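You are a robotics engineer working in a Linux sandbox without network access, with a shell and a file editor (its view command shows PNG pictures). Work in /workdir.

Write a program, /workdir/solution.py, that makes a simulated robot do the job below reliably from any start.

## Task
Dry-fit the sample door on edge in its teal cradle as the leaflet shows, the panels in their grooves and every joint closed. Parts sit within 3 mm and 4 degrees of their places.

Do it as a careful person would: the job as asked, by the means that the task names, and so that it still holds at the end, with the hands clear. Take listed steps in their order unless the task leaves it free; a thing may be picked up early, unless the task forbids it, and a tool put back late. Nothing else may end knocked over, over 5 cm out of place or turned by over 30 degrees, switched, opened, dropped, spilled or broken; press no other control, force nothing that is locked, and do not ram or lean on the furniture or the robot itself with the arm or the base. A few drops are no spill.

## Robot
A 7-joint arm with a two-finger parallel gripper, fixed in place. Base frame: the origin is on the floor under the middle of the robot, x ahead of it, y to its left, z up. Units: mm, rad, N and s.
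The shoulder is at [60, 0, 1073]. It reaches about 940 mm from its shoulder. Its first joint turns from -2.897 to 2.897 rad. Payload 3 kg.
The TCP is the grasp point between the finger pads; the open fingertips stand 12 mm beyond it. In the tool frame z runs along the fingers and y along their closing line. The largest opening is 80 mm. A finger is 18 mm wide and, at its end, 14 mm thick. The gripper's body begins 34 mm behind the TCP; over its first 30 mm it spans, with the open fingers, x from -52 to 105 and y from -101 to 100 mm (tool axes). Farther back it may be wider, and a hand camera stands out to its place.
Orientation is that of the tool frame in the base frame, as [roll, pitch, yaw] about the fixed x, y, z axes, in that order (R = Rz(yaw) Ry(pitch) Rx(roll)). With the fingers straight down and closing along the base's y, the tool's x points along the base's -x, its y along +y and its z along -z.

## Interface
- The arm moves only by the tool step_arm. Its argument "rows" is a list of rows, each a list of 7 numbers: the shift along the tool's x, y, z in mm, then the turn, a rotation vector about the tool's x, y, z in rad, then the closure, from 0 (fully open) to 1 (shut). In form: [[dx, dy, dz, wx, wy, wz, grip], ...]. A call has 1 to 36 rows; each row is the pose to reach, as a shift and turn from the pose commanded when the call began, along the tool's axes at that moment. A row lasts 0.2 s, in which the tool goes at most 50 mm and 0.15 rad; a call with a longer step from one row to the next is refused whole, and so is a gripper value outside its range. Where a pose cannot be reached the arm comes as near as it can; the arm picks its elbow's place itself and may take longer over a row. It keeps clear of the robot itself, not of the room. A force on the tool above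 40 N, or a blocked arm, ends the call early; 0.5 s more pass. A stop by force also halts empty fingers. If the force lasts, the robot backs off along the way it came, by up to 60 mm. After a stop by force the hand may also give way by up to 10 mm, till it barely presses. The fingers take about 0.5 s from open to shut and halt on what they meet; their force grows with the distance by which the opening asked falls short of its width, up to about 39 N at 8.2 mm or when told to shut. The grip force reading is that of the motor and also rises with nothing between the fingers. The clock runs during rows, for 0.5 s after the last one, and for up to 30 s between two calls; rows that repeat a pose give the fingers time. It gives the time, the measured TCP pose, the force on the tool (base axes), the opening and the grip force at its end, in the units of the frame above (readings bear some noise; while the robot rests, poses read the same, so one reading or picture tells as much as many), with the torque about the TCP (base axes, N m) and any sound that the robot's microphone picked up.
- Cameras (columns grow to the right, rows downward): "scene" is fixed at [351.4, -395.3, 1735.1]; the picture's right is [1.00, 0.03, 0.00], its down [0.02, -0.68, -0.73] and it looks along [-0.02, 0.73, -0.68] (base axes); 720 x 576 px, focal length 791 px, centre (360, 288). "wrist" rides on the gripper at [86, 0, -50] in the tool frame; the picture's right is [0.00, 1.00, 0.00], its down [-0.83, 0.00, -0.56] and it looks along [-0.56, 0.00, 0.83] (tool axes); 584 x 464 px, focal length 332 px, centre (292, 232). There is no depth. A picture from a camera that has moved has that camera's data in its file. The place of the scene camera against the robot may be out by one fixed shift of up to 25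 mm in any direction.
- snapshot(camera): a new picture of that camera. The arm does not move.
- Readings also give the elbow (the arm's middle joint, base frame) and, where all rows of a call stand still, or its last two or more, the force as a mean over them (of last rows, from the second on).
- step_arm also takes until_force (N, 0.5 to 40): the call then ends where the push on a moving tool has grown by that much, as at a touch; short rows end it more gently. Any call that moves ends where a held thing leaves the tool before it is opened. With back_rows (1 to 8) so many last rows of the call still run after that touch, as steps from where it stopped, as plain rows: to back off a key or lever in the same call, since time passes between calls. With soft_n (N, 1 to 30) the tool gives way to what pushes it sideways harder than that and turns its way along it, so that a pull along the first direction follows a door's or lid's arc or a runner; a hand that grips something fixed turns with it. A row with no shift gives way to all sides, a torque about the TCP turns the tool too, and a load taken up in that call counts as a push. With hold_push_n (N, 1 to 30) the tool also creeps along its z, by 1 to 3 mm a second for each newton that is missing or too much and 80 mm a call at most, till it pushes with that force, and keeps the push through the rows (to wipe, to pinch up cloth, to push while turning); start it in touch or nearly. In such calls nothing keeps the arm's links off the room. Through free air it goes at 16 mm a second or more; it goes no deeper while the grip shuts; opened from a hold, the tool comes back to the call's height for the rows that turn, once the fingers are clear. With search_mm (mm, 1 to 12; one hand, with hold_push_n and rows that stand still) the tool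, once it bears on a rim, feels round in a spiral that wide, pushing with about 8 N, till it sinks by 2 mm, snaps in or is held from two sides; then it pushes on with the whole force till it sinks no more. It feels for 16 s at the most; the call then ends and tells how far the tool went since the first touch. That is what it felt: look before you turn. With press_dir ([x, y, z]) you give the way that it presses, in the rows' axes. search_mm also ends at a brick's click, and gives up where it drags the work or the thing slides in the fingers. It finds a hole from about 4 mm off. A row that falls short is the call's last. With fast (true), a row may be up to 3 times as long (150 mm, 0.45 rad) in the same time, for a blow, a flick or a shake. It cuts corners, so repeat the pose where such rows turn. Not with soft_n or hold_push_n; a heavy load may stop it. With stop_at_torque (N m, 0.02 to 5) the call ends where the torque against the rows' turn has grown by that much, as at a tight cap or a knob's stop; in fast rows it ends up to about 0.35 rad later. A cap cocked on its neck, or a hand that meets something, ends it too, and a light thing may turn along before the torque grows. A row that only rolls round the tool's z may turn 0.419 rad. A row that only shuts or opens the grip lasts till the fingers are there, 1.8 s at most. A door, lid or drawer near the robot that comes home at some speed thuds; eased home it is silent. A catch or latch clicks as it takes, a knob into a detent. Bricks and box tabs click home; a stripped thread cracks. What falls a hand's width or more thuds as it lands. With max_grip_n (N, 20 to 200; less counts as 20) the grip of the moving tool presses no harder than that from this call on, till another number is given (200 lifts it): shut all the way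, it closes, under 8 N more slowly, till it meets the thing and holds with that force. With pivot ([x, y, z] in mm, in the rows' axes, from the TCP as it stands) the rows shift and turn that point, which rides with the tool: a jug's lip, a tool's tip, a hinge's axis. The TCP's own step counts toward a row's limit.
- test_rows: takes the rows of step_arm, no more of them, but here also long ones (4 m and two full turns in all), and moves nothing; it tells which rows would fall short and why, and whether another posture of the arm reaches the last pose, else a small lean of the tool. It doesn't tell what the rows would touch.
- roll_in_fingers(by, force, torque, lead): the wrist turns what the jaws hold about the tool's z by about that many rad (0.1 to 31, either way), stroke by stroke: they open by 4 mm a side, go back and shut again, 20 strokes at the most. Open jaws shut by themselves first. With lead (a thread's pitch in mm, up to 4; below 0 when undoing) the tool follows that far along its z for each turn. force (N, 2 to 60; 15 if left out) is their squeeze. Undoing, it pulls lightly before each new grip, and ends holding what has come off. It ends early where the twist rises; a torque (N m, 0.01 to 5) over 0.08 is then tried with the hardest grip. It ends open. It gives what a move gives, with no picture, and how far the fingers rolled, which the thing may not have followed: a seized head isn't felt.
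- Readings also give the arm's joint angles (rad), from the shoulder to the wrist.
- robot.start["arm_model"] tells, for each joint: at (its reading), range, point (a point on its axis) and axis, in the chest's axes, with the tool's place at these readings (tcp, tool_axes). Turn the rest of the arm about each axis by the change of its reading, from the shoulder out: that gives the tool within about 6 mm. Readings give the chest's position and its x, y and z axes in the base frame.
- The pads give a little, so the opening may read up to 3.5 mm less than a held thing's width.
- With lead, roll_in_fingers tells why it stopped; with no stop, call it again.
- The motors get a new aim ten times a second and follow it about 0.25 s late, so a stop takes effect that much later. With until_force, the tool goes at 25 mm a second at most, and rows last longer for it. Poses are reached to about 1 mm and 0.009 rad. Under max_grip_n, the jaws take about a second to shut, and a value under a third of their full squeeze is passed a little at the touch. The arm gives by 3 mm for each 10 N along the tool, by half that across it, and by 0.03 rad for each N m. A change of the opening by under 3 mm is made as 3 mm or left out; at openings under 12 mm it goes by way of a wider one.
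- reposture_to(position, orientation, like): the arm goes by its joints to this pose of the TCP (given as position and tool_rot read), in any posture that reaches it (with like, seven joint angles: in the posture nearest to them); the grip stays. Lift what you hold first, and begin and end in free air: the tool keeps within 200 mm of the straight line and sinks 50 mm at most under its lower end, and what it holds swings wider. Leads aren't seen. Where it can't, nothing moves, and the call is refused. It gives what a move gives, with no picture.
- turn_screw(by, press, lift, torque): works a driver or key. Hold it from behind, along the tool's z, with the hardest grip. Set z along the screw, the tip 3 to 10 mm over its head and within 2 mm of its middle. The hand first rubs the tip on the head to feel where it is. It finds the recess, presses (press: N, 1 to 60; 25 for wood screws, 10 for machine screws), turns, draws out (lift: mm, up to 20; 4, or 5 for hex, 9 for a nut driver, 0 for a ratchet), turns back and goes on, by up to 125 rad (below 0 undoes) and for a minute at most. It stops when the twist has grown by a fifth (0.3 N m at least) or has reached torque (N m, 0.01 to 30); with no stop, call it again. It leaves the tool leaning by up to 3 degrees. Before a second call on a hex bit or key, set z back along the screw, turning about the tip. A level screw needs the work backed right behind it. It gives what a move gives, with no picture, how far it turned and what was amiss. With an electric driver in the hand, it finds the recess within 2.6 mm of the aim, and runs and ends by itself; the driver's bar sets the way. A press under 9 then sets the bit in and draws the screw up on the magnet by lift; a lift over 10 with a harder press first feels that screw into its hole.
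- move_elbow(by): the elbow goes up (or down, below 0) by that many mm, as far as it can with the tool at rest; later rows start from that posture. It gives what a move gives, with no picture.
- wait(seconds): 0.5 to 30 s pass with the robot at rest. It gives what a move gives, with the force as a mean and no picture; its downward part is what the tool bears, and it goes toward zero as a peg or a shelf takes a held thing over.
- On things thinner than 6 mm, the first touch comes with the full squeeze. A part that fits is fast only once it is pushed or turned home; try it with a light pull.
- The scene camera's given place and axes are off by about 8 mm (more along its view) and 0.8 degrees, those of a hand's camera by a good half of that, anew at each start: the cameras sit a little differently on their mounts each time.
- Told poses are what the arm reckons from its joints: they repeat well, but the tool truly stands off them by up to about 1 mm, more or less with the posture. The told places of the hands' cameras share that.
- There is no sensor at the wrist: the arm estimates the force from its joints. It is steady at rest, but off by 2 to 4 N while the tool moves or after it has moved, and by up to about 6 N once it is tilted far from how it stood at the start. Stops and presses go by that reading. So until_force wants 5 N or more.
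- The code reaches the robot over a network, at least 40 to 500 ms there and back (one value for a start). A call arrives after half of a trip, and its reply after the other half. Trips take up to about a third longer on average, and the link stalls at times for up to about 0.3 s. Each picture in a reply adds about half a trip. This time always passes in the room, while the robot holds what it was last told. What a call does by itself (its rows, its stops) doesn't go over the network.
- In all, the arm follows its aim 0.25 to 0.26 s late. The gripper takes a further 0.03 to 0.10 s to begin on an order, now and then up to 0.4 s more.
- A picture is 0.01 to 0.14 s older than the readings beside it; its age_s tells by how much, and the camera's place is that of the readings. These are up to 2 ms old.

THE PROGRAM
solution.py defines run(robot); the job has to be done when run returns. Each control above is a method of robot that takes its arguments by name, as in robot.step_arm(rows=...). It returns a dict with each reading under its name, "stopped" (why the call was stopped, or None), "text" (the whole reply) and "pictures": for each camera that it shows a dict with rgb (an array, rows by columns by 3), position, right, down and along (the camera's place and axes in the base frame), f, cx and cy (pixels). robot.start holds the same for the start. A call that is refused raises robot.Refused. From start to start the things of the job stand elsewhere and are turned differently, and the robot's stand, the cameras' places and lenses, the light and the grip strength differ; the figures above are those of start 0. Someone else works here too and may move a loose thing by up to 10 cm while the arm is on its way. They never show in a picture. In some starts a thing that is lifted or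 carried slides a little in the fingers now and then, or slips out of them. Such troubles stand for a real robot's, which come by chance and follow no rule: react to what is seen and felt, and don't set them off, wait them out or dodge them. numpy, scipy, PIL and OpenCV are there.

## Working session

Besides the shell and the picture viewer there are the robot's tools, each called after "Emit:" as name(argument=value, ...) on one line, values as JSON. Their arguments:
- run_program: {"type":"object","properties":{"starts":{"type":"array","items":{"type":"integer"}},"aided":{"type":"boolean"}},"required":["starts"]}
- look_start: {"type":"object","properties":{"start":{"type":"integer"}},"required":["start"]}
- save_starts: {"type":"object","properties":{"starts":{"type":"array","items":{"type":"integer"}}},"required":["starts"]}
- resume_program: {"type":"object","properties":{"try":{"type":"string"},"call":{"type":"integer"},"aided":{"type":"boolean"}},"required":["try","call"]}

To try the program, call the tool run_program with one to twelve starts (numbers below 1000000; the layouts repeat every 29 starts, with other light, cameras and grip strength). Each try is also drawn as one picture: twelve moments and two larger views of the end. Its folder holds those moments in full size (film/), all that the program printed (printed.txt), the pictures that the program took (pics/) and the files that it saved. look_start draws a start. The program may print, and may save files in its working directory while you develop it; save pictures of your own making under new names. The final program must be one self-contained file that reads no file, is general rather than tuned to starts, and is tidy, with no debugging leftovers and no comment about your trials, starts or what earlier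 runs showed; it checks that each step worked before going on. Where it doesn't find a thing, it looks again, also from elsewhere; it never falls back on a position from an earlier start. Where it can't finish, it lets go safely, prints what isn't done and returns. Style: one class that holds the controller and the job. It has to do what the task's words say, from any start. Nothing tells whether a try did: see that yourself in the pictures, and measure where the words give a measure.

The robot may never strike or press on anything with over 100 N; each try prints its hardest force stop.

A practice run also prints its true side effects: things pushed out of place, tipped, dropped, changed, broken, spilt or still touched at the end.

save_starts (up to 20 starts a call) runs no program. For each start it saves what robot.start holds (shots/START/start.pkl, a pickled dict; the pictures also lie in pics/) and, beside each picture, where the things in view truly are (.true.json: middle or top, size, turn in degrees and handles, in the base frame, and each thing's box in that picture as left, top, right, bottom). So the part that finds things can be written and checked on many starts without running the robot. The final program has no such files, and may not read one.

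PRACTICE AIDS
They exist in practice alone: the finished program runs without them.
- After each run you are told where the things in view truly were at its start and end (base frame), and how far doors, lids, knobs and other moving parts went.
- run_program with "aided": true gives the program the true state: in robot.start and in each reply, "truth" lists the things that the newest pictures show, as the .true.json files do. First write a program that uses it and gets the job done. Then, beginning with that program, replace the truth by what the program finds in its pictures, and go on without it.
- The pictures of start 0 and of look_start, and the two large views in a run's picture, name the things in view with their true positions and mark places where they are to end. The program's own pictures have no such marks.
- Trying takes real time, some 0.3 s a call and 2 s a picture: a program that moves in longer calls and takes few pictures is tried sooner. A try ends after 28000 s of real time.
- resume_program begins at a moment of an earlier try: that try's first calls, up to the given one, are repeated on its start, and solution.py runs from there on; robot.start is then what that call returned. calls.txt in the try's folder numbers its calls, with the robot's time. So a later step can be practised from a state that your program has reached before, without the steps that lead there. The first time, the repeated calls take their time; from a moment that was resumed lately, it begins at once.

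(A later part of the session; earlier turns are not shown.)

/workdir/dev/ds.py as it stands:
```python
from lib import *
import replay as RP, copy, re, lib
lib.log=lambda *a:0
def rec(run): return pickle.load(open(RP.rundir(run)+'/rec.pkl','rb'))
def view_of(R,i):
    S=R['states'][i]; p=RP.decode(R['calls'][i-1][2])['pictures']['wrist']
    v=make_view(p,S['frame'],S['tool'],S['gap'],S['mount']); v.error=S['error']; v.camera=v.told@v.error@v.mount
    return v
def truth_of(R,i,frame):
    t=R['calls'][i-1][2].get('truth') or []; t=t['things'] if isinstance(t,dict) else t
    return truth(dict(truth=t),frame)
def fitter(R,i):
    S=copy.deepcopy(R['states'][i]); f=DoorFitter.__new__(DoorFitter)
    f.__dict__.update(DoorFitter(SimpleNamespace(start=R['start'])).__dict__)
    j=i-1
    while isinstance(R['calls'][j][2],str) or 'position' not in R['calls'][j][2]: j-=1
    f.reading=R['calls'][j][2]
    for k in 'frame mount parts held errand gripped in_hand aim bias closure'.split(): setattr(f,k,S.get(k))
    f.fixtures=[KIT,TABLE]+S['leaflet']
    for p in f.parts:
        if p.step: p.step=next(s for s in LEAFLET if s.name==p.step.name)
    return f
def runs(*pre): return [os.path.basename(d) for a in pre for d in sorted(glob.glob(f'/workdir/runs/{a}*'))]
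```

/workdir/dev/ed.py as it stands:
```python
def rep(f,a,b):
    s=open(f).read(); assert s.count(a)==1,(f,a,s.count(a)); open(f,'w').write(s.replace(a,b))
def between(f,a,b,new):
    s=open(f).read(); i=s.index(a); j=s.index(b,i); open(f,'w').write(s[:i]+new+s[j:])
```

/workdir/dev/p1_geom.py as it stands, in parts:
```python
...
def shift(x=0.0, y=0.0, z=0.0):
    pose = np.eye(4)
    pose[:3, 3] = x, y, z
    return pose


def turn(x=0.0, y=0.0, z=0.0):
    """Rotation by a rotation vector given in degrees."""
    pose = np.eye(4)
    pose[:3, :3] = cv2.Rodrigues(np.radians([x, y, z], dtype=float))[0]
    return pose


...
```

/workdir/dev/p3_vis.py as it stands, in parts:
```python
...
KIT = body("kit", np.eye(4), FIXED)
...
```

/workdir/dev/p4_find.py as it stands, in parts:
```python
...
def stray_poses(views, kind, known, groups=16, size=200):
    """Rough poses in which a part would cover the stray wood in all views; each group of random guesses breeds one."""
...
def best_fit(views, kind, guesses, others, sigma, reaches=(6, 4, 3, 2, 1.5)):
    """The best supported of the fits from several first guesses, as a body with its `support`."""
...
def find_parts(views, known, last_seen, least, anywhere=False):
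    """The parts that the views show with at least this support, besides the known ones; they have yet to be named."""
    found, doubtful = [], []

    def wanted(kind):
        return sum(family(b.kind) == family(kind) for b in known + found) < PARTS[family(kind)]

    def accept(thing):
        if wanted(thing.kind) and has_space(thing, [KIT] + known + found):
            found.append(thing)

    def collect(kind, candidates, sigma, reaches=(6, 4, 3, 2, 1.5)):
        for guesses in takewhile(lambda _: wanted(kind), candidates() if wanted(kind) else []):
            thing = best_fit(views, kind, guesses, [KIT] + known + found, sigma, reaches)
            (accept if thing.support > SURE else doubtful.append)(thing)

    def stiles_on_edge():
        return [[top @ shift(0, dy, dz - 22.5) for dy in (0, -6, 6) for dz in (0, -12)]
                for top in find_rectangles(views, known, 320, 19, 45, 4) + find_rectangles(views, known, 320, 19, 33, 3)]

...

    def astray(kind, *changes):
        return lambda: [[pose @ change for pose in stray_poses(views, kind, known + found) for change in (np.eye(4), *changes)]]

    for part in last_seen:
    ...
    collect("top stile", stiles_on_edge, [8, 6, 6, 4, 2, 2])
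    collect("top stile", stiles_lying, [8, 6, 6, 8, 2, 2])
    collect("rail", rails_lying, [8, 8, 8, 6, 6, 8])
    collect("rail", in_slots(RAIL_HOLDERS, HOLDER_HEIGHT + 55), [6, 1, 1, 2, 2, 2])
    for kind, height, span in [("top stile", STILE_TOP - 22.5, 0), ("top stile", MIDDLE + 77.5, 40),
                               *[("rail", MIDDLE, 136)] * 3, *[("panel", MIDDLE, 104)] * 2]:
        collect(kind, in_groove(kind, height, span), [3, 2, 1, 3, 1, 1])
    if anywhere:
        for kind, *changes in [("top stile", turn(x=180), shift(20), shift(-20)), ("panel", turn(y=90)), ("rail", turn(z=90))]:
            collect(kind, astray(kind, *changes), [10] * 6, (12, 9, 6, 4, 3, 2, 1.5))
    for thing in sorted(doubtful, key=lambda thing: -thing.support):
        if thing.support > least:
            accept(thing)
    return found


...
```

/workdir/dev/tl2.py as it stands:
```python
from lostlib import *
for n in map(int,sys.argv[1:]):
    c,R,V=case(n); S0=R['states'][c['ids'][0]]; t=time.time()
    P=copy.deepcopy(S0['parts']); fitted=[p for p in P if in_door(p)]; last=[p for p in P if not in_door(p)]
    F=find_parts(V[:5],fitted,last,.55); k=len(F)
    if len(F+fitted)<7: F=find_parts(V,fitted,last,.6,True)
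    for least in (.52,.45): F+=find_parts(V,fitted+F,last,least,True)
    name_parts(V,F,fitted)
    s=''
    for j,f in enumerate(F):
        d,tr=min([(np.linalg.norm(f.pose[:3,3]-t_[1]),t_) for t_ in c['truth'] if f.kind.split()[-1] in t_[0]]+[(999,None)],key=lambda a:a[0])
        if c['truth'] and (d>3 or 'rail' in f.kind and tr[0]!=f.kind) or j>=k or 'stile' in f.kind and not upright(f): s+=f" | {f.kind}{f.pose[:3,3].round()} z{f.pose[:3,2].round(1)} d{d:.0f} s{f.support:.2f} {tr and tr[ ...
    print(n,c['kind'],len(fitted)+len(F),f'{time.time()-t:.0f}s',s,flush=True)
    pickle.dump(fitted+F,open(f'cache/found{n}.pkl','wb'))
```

View /workdir/v/m.png

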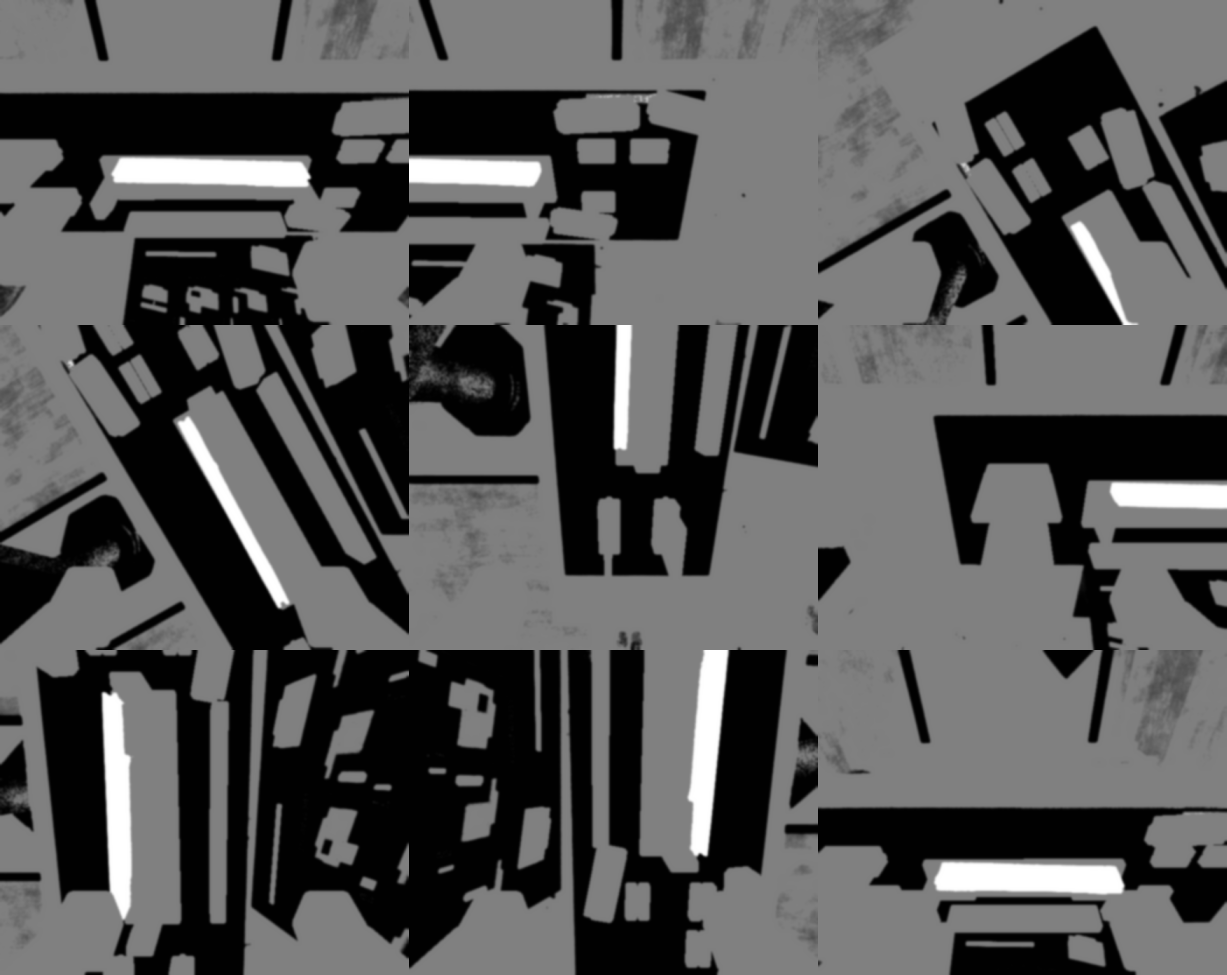

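```bash
cd /workdir/dev; python - <<'P'
from ed import *
rep('p4_find.py','''    def astray(kind, *changes):
        return lambda: [[pose @ change for pose in stray_poses(views, kind, known + found) for change in (np.eye(4), *changes)]]
''','''    def astray(kind, axis, *changes):
        """The outline says little about a part's turn around this axis, so the best rough fit is tried all round it."""
        guesses = [pose @ change for pose in stray_poses(views, kind, known + found) for change in (np.eye(4), *changes)]
        rough = best_fit(views, kind, guesses, [KIT] + known + found, [10] * 6, wide).pose
        return [[rough @ turn(*np.eye(3)[axis] * angle) for angle in range(0, 360, 18)]]
''')
rep('p4_find.py','''        for kind, *changes in [("top stile", turn(x=180), shift(20), shift(-20)), ("panel", turn(y=90)), ("rail", turn(z=90))]:
            collect(kind, astray(kind, *changes), [10] * 6, (12, 9, 6, 4, 3, 2, 1.5))
    for thing in sorted(doubtful, key=lambda thing: -thing.support):
        if thing.support > least:
''','''        for kind, *turns in [("top stile", 0, shift(20), shift(-20)), ("panel", 1, turn(y=90)), ("rail", 2, turn(z=90))]:
            collect(kind, lambda: astray(kind, *turns), [10] * 6, wide)
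    for thing in sorted(doubtful, key=lambda thing: -thing.support):
        if thing.support > (least if (np.abs(thing.pose[:2, 3]) < [440, 170]).all() else max(least, 0.55)):
''')
rep('p4_find.py','    found, doubtful = [], []\n','    found, doubtful, wide = [], [], (12, 9, 6, 4, 3, 2, 1.5)\n')
rep('p4_find.py','for dy in (0, -6, 6) for dz in (0, -12)]','for dy in (0, -6, 6) for dz in (0, -12, 10)]')
P
cat > t42.py <<'P'
from ds import *
R=rec('024_start141'); ids=[30,32,35,38,40,42,44,46,48,50]
V=[view_of(R,i) for i in ids]; S=R['states'][30]
t=time.time(); F=find_parts(V[:5],[],S['parts'],.55); print([(p.kind,p.pose[:3,3].round(),round(p.support,2)) for p in F],time.time()-t)
import lib
lib.find_rectangles=lambda *a:[]
t=time.time(); F=find_parts(V,[],S['parts'],.6,True); print([(p.kind,p.pose[:3,3].round(),round(p.support,2)) for p in F],time.time()-t)
P
python t42.py; (python tl2.py $(seq 0 2 54) > s1.txt 2>&1 &); (python tl2.py $(seq 1 2 54) > s2.txt 2>&1 &) ; cd ../runs; for d in 024_*; do echo "== $d"; grep -E "MISHAP|short|drag |Trace" $d/log.txt | grep -v dropped| cut -c1-110 | uniq -f1; grep " pick " $d/log.txt | awk '{printf "%s:%s%s ", $1, substr($3,1,3), ($3=="panel"?$4:$5)}'; echo; done
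```

```text
[('panel', array([310., -60.,  65.]), np.float64(0.79)), ('panel', array([311.,  51.,  64.]), np.float64(0.79)), ('top stile', array([  0., 110.,  22.]), np.float64(0.86)), ('rail', array([-237.,  106.,    9.]), np.float64(0.8)), ('rail', array([-417., -125.,   10.]), np.float64(0.75)), ('rail', array([-273., -125.,    9.]), np.float64(0.74)), ('top stile', array([-10., -38.,  33.]), np.float64(0.83))] 5.438533067703247
[('panel', array([310., -60.,  65.]), np.float64(0.8)), ('panel', array([310.,  50.,  64.]), np.float64(0.8)), ('top stile', array([  0., 110.,  22.]), np.float64(0.85)), ('rail', array([-237.,  105.,    9.]), np.float64(0.79)), ('rail', array([-417., -125.,   10.]), np.float64(0.75)), ('rail', array([-273., -125.,   10.]), np.float64(0.74)), ('top stile', array([-10., -37.,  33.]), np.float64(0.84))] 18.314642906188965
== 024_start136
108 MISHAP the end rail slipped out of the fingers
228 MISHAP the panel slipped out of the fingers
230 short [7.6 -2.8 2.3 -0.17 0.12 0.4] [2 0.1 -2.1]
12:bot3.5 36:top1.2 53:end0 74:end10.2 96:end0.83 126:end0.83 150:pan0 187:pan0 219:pan0 256:pan3.6 290:end1.7 312:pan0 334:mid1.7 358:mid0 380:end0 403:pan0 430:pan0 452:top0 
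== 024_start137
13:bot0 35:top0 53:end1.7 78:pan0 116:pan2.3 151:pan0 172:mid1 195:mid0 217:end1.5 243:end0.83 267:pan0 305:pan3 341:pan0 363:top0.75 
== 024_start138
59 MISHAP the end rail is no longer where it was
13:bot0 35:top0 53:end0.83 74:end2.7 97:pan0 134:pan1.3 190:pan0 211:mid1.7 233:mid0 255:end0 280:end1.3 305:pan0 342:pan7.8 380:pan0 402:top0 
== 024_start139
10:bot0 32:top0 50:end1.7 74:pan0 109:pan3.6 151:pan0 181:pan0 202:mid1 229:mid0 251:end2.7 279:pan0 314:pan1.3 347:pan0 369:top0.75 392:top0 
== 024_start140
88 MISHAP the mid rail slipped out of the fingers
90 short [-3.9 7.4 1.3 -0.24 0.05 -1.3] [0 0 2.6]
12:bot0 34:top0 52:end1 74:mid0 106:end0.83 132:pan0 169:pan1.3 205:pan0 226:mid1.7 250:mid0 272:end5.7 296:end0.83 322:pan0 359:pan1.5 392:pan0 414:top0 
== 024_start141
23 MISHAP the bottom stile slipped out of the fingers
50 MISHAP no bottom stile is to be seen
104 MISHAP the bottom stile is no longer where it was
138 MISHAP the fingers missed the bottom stile
12:bot0 100:bot0.83 130:bot0.83 
== 024_start142
184 drag top stile [216.6 95 21.3] [126.6 95 21.3] [90 0] 56 -3.7
12:bot0 34:top0.75 51:end2.7 72:end1.3 97:pan0 135:pan1.3 209:top5 228:pan0 251:mid0 277:mid0 299:end3.2 323:pan0 361:pan1.9 397:pan0 419:top0 
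== 024_start143
12:bot0 34:top2.1 51:end1.3 78:pan0 116:pan1.3 153:pan0 175:mid0.83 200:mid0 222:end3.2 247:end1.3 272:pan0 310:pan2.3 345:pan0 367:top1.5 
== 024_start144
332 MISHAP the fingers missed the panel
12:bot0 34:top2.1 51:end0.5 79:pan0 117:pan1.3 169:pan0 190:mid1.7 215:mid0 237:end2.3 262:end1.3 287:pan0 325:pan8.4 351:pan9.3 375:top0.75 411:pan2.5 444:pan0 466:pan0 481:top0 
== 024_start145
13:bot0 35:top0 53:end0.83 84:pan0 123:pan0.5 157:pan0 178:mid0 201:mid0 223:end2.7 247:pan0 286:pan1.3 321:pan0 343:top0 
== 024_start146
12:bot0 34:top0 52:end3.3 77:pan0 114:pan3.3 147:pan0 182:mid0 205:mid0 227:end3.3 254:end0.83 279:pan0 316:pan1.3 349:pan0 371:top0 
== 024_start147
12:bot0 34:top0 52:end1.3 80:pan0 119:pan0.5 151:pan0 172:mid2.3 197:mid0.83 220:mid0 242:end2.7 267:pan0 306:pan0 338:pan0 360:top0 383:top0 
```

```bash
cd /workdir/runs; sed -n '/^135 pick/,/^228 pick/p' 024_start142/log.txt | grep -v "inspect" | cut -c1-210; echo; sed -n '/^147 pick/,/^182 pick/p' 024_start146/log.txt | cut -c1-150; echo;  sed -n '/^151 pick/,/^181 pick/p' 024_start139/log.txt | cut -c1-150; echo; sed -n '/^134 pick/,/^190 pick/p' 024_start138/log.txt | grep -v inspect| cut -c1-150
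```

```text
135 pick panel 1.3 22 [8.4 56.9 55.2] [-47.3 -0 52.2 173 -0 49.6] [310 50 64.5] 0
138 hover panel 0.52 [-0.11 0.91 0.93 0.04 -0.22 0.62] [9.3 57.9 55.3]
142 gap 6 36.9 [-0.4 2.7 0.8]
143 lifted 6 [-0.6 3 1.8]
148 hold panel 0.83 [26.5 0.18 -16.7 0.09 -1.8 -0.01] [322.6 50.6 164]
150 hold panel 0.79 [27.5 -0.15 -17.4 -0.07 -2.4 -0.08] [309.7 50.3 104.6]
152 lower [0.03 1.2 30.3] [-2.8 0.7 -1.9] True
155 lower [0.13 0.3 30.3] [-1.1 0.2 -0.9] True
158 lower [-0.01 1.2 30.7] [-0.2 3.2 -0.9] True
161 lower [0.38 -0.32 30.8] [-3.9 0.7 1] True
164 lower [0.6 1.8 30.5] [-1.6 -0.5 -0.1] True
167 lower [-0.33 0.82 30.4] [-1 0.9 0.4] True
184 stock [bot[0 0 33]0.75 end[-138 0 110]0.76 pan[311 -60 64]0.75 end[-158 -87 10]0.77 mid[-340 -157 10]0.79 pan[300 51 63]0.77 top[217 95 21]0.85]
184 STEP left panel
184 drag top stile [216.6 95 21.3] [126.6 95 21.3] [90 0] 56 -3.7
187 hover top stile 0.89 [-0.28 0.18 0.1 0.61 0.13 -0.01] [216.3 95.1 21.4]
192 dragged -2.2 [-0.9 -0.9 7] None
209 stock [bot[0 0 33]0.75 end[-138 0 110]0.76 pan[311 -60 64]0.77 end[-158 -87 9]0.77 mid[-340 -157 10]0.80 pan[300 50 63]0.78 top[171 98 21]0.87]
209 STEP left panel
209 pick top stile 5 41 [170.6 97.6 21.1] [-30 0 13.5 176.1 0.48 18.5] [200 -135 22.5] 3
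211 hover top stile 0.85 [0 -0.21 -0.05 0.04 -0.2 0.23] [170.6 97.4 21.1]
215 gap 19 36.3 [1.9 0.5 -0.4]
216 lifted 19 [-0.6 0 -2.4]
222 hold top stile 0.77 [0.07 0.3 -0.14 0.06 -0.15 -0.09] [200.6 -135.9 61.9]
224 hold top stile 0.71 [-0.03 -0.13 -0.04 -0.02 0.15 -0.03] [199.6 -134.6 29.4]
226 lower [0.53 0.7 -2.8] [-0.3 2.3 1.7] True
228 STEP left panel
228 pick panel 0 28 [299.5 50.2 63] [0 0 40.5 180 0 0] [-68.8 0 109.5] 0

147 pick panel 0 28 [303.1 50.2 63.4] [0 0 40.5 180 0 0] [-68.8 0 109.5] 0
149 hover panel 0.71 [-1 -0.4 0.05 0.06 -0.12 0.09] [302.1 49.8 63.5]
153 gap 6 37.5 [-0.4 -1 -0.3]
154 lifted 5.4 [0.6 -1.8 -2]
158 hold panel 0.45 [0.11 -0.34 0.04 -0.07 0.37 0.33] [-68.2 0.95 280.3]
160 hold panel 0.42 [-0.16 -0.02 0.07 -0.27 0.44 0.12] [-69.1 -0.34 247.2]
162 lower [-0.95 0.72 18.3] [0.7 -1.3 0.3] True
165 lower [-0.53 0.12 18.3] [-0.6 -2.3 -0.1] True
168 lower [-0.61 0.58 18.2] [0.9 -0.9 -0.4] True
171 lower [0.07 -0.24 18.4] [-2.1 -1.9 0.2] True
174 lower [-0.36 0.68 18.5] [1.9 -2.4 0] True
177 lower [-0.51 -0.07 18.5] [1.1 -3 -0.8] True
182 inspect end rail 0.7 [-136.2 -0.07 110] 0.05 True
182 inspect panel 0.86 [-68 -0.37 109.4] 0.07 True
182 inspect bottom stile 0.81 [-0.08 0.17 32.5] 0.05 True
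182 STEP mid rail
182 pick mid rail 0 72 [-234.8 -117.1 15.7] [0 -4 40 -100.8 100.8 41.8] [55 0 110] 0

151 pick panel 0 22 [257.8 50.3 64.1] [0 -0 56 180 0 0] [310 50 64.5] 0
153 hover panel 0.85 [0.15 -0.04 0.26 0.15 0.12 0.1] [258 50.3 64.4]
157 gap 6.1 23 [1 -0.9 -0.1]
158 lifted 6.1 [1 -1.9 -2.2]
162 hold panel 0.62 [0.43 0.83 -1.1 0.02 0.19 -0.08] [309.6 50.3 138.3]
164 hold panel 0.56 [0.73 0.68 -1.6 -0 0.05 -0.08] [310.3 50.5 105]
166 lower [-0.33 0.76 1.2] [-1.4 0.3 1.5] True
171 inspect end rail 0.74 [-137.3 -0.04 110] 0.01 True
171 inspect bottom stile 0.86 [-0.09 0.29 32.5] 0.06 True
181 stock [bot[-0 0 33]0.77 end[-137 -0 110]0.77 pan[311 -60 64]0.80 end[-331 105 9]0.84 mid[-425 -125 10]0.78 top[216 78 21]0.74 pan[311 51 64]0.80]
181 STEP left panel
181 pick panel 0 28 [310.6 51 63.7] [0 0 40.5 180 0 0] [-68.8 0 109.5] 0

134 pick panel 1.3 22 [107.8 62.6 55.9] [-47.3 -0 52.2 173 -0 49.6] [310 50 64.5] 0
137 hover panel 0.57 [0.38 -8 0.43 -3.5 1.1 -0.04] [108.2 54.6 55.5]
141 gap 5.9 23.1 [0 -3.2 1.4]
142 lifted 5.9 [-0.8 -1.2 -1.2]
148 hold panel 0.77 [19.3 0.18 -21.4 0.08 -0.97 0.06] [313.3 50.1 163.9]
150 hold panel 0.67 [31.2 0.23 -16.4 0.11 -2.5 0.02] [322 50.5 105.1]
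152 lower [-0.33 0.81 33.1] [2 -1.6 1.7] True
155 lower [-0.4 0.51 32.9] [1.7 -1.2 1.5] True
158 lower [0.11 0.7 33.1] [3.2 -0.8 1.6] True
161 lower [-0.24 0.06 33.1] [0.9 -1.1 1.6] True
164 lower [0.41 0.81 33] [0.4 -2 0.4] True
167 lower [-0.48 -1.1 32.7] [-0.5 -2.4 1.8] True
170 lower [-1.6 1 33.7] [3.1 1.6 0.3] True
173 lower [0.02 0.11 33] [0.4 -1 0.8] True
190 stock [bot[-0 -0 32]0.74 end[-138 -0 110]0.71 mid[-374 80 9]0.78 top[219 95 21]0.72 end[-277 133 9]0.66 pan[295 51 63]0.65 pan[311 -60 64]0.60]
190 STEP left panel
190 pick panel 0 28 [295.3 50.6 62.7] [0 0 40.5 180 0 0] [-68.8 0 109.5] 0
```

```bash
cd /workdir/dev; ls; cat s1.txt | tail -40; cat s2.txt | tail -40; cat build.sh
```

```text
bak1
bak2
base.py
build.sh
cache
cache.py
cj.py
collect.py
crop.py
data.py
ds.py
ed.py
ex1.py
ex2.py
heard.py
holds.py
k1.txt
k2.txt
kh.py
kin.py
kinsim.py
lib.py
lostlib.py
meas.py
meas2.py
mkdoors.py
mkholds.py
mkinit.py
mklost.py
mkrep.py
mont.py
n_search.py
old2_p4.txt
old2_p6.txt
old3_p4.txt
old3_p6.txt
old_p6.txt
ov.py
ovs.py
p1_geom.py
p2_arm.py
p3_old.txt
p3_vis.py
p4_find.py
p5_grasp.py
p6_job.py
paths.py
replay.py
rsim.py
s1.txt
s2.txt
showl.py
slips.py
slips2.py
states.py
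t1.py
t10.py
t104.py
t11.py
t110.py
t12.py
t13.py
t14.py
t15.py
t16.py
t17.py
t18.py
t19.py
t2.py
t20.py
t21.py
t22.py
t23.py
t24.py
t25.py
t26.py
t27.py
t28.py
t29.py
t3.py
t30.py
t31.py
t32.py
t33.py
t34.py
t35.py
t4.py
t40.py
t41.py
t42.py
t5.py
t6.py
t7.py
t8.py
t9.py
tail.py
tl.py
tl2.py
tr.py
tsw.py
tsw2.py
vw.py
why.py
x_drop.py
x_pan.py
0 panel 7 6s 
2 bottom stile 7 12s 
4 mid rail 7 1s 
1 end rail 7 2s 
3 panel 7 9s  | panel[83. 62. 31.] z[-0.  -0.9  0.5] d2 s0.63 door panel
#!/bin/bash
cd /workdir/dev; python - $1 <<'P'
import sys,glob,ast,zlib,base64
s=''.join(open(f).read() for f in sorted(glob.glob('p[0-9]_*.py')))+''.join(open(f).read() for f in ['tail.py']+sys.argv[1:])
ast.parse(s)
open('../solution.py','w').write(s+f"import zlib,base64\n_SRC=zlib.decompress(base64.b64decode({base64.b64encode(zlib.compress(s.encode()))!r})).decode()\n")
print(s.count('\n'),'lines')
P
```

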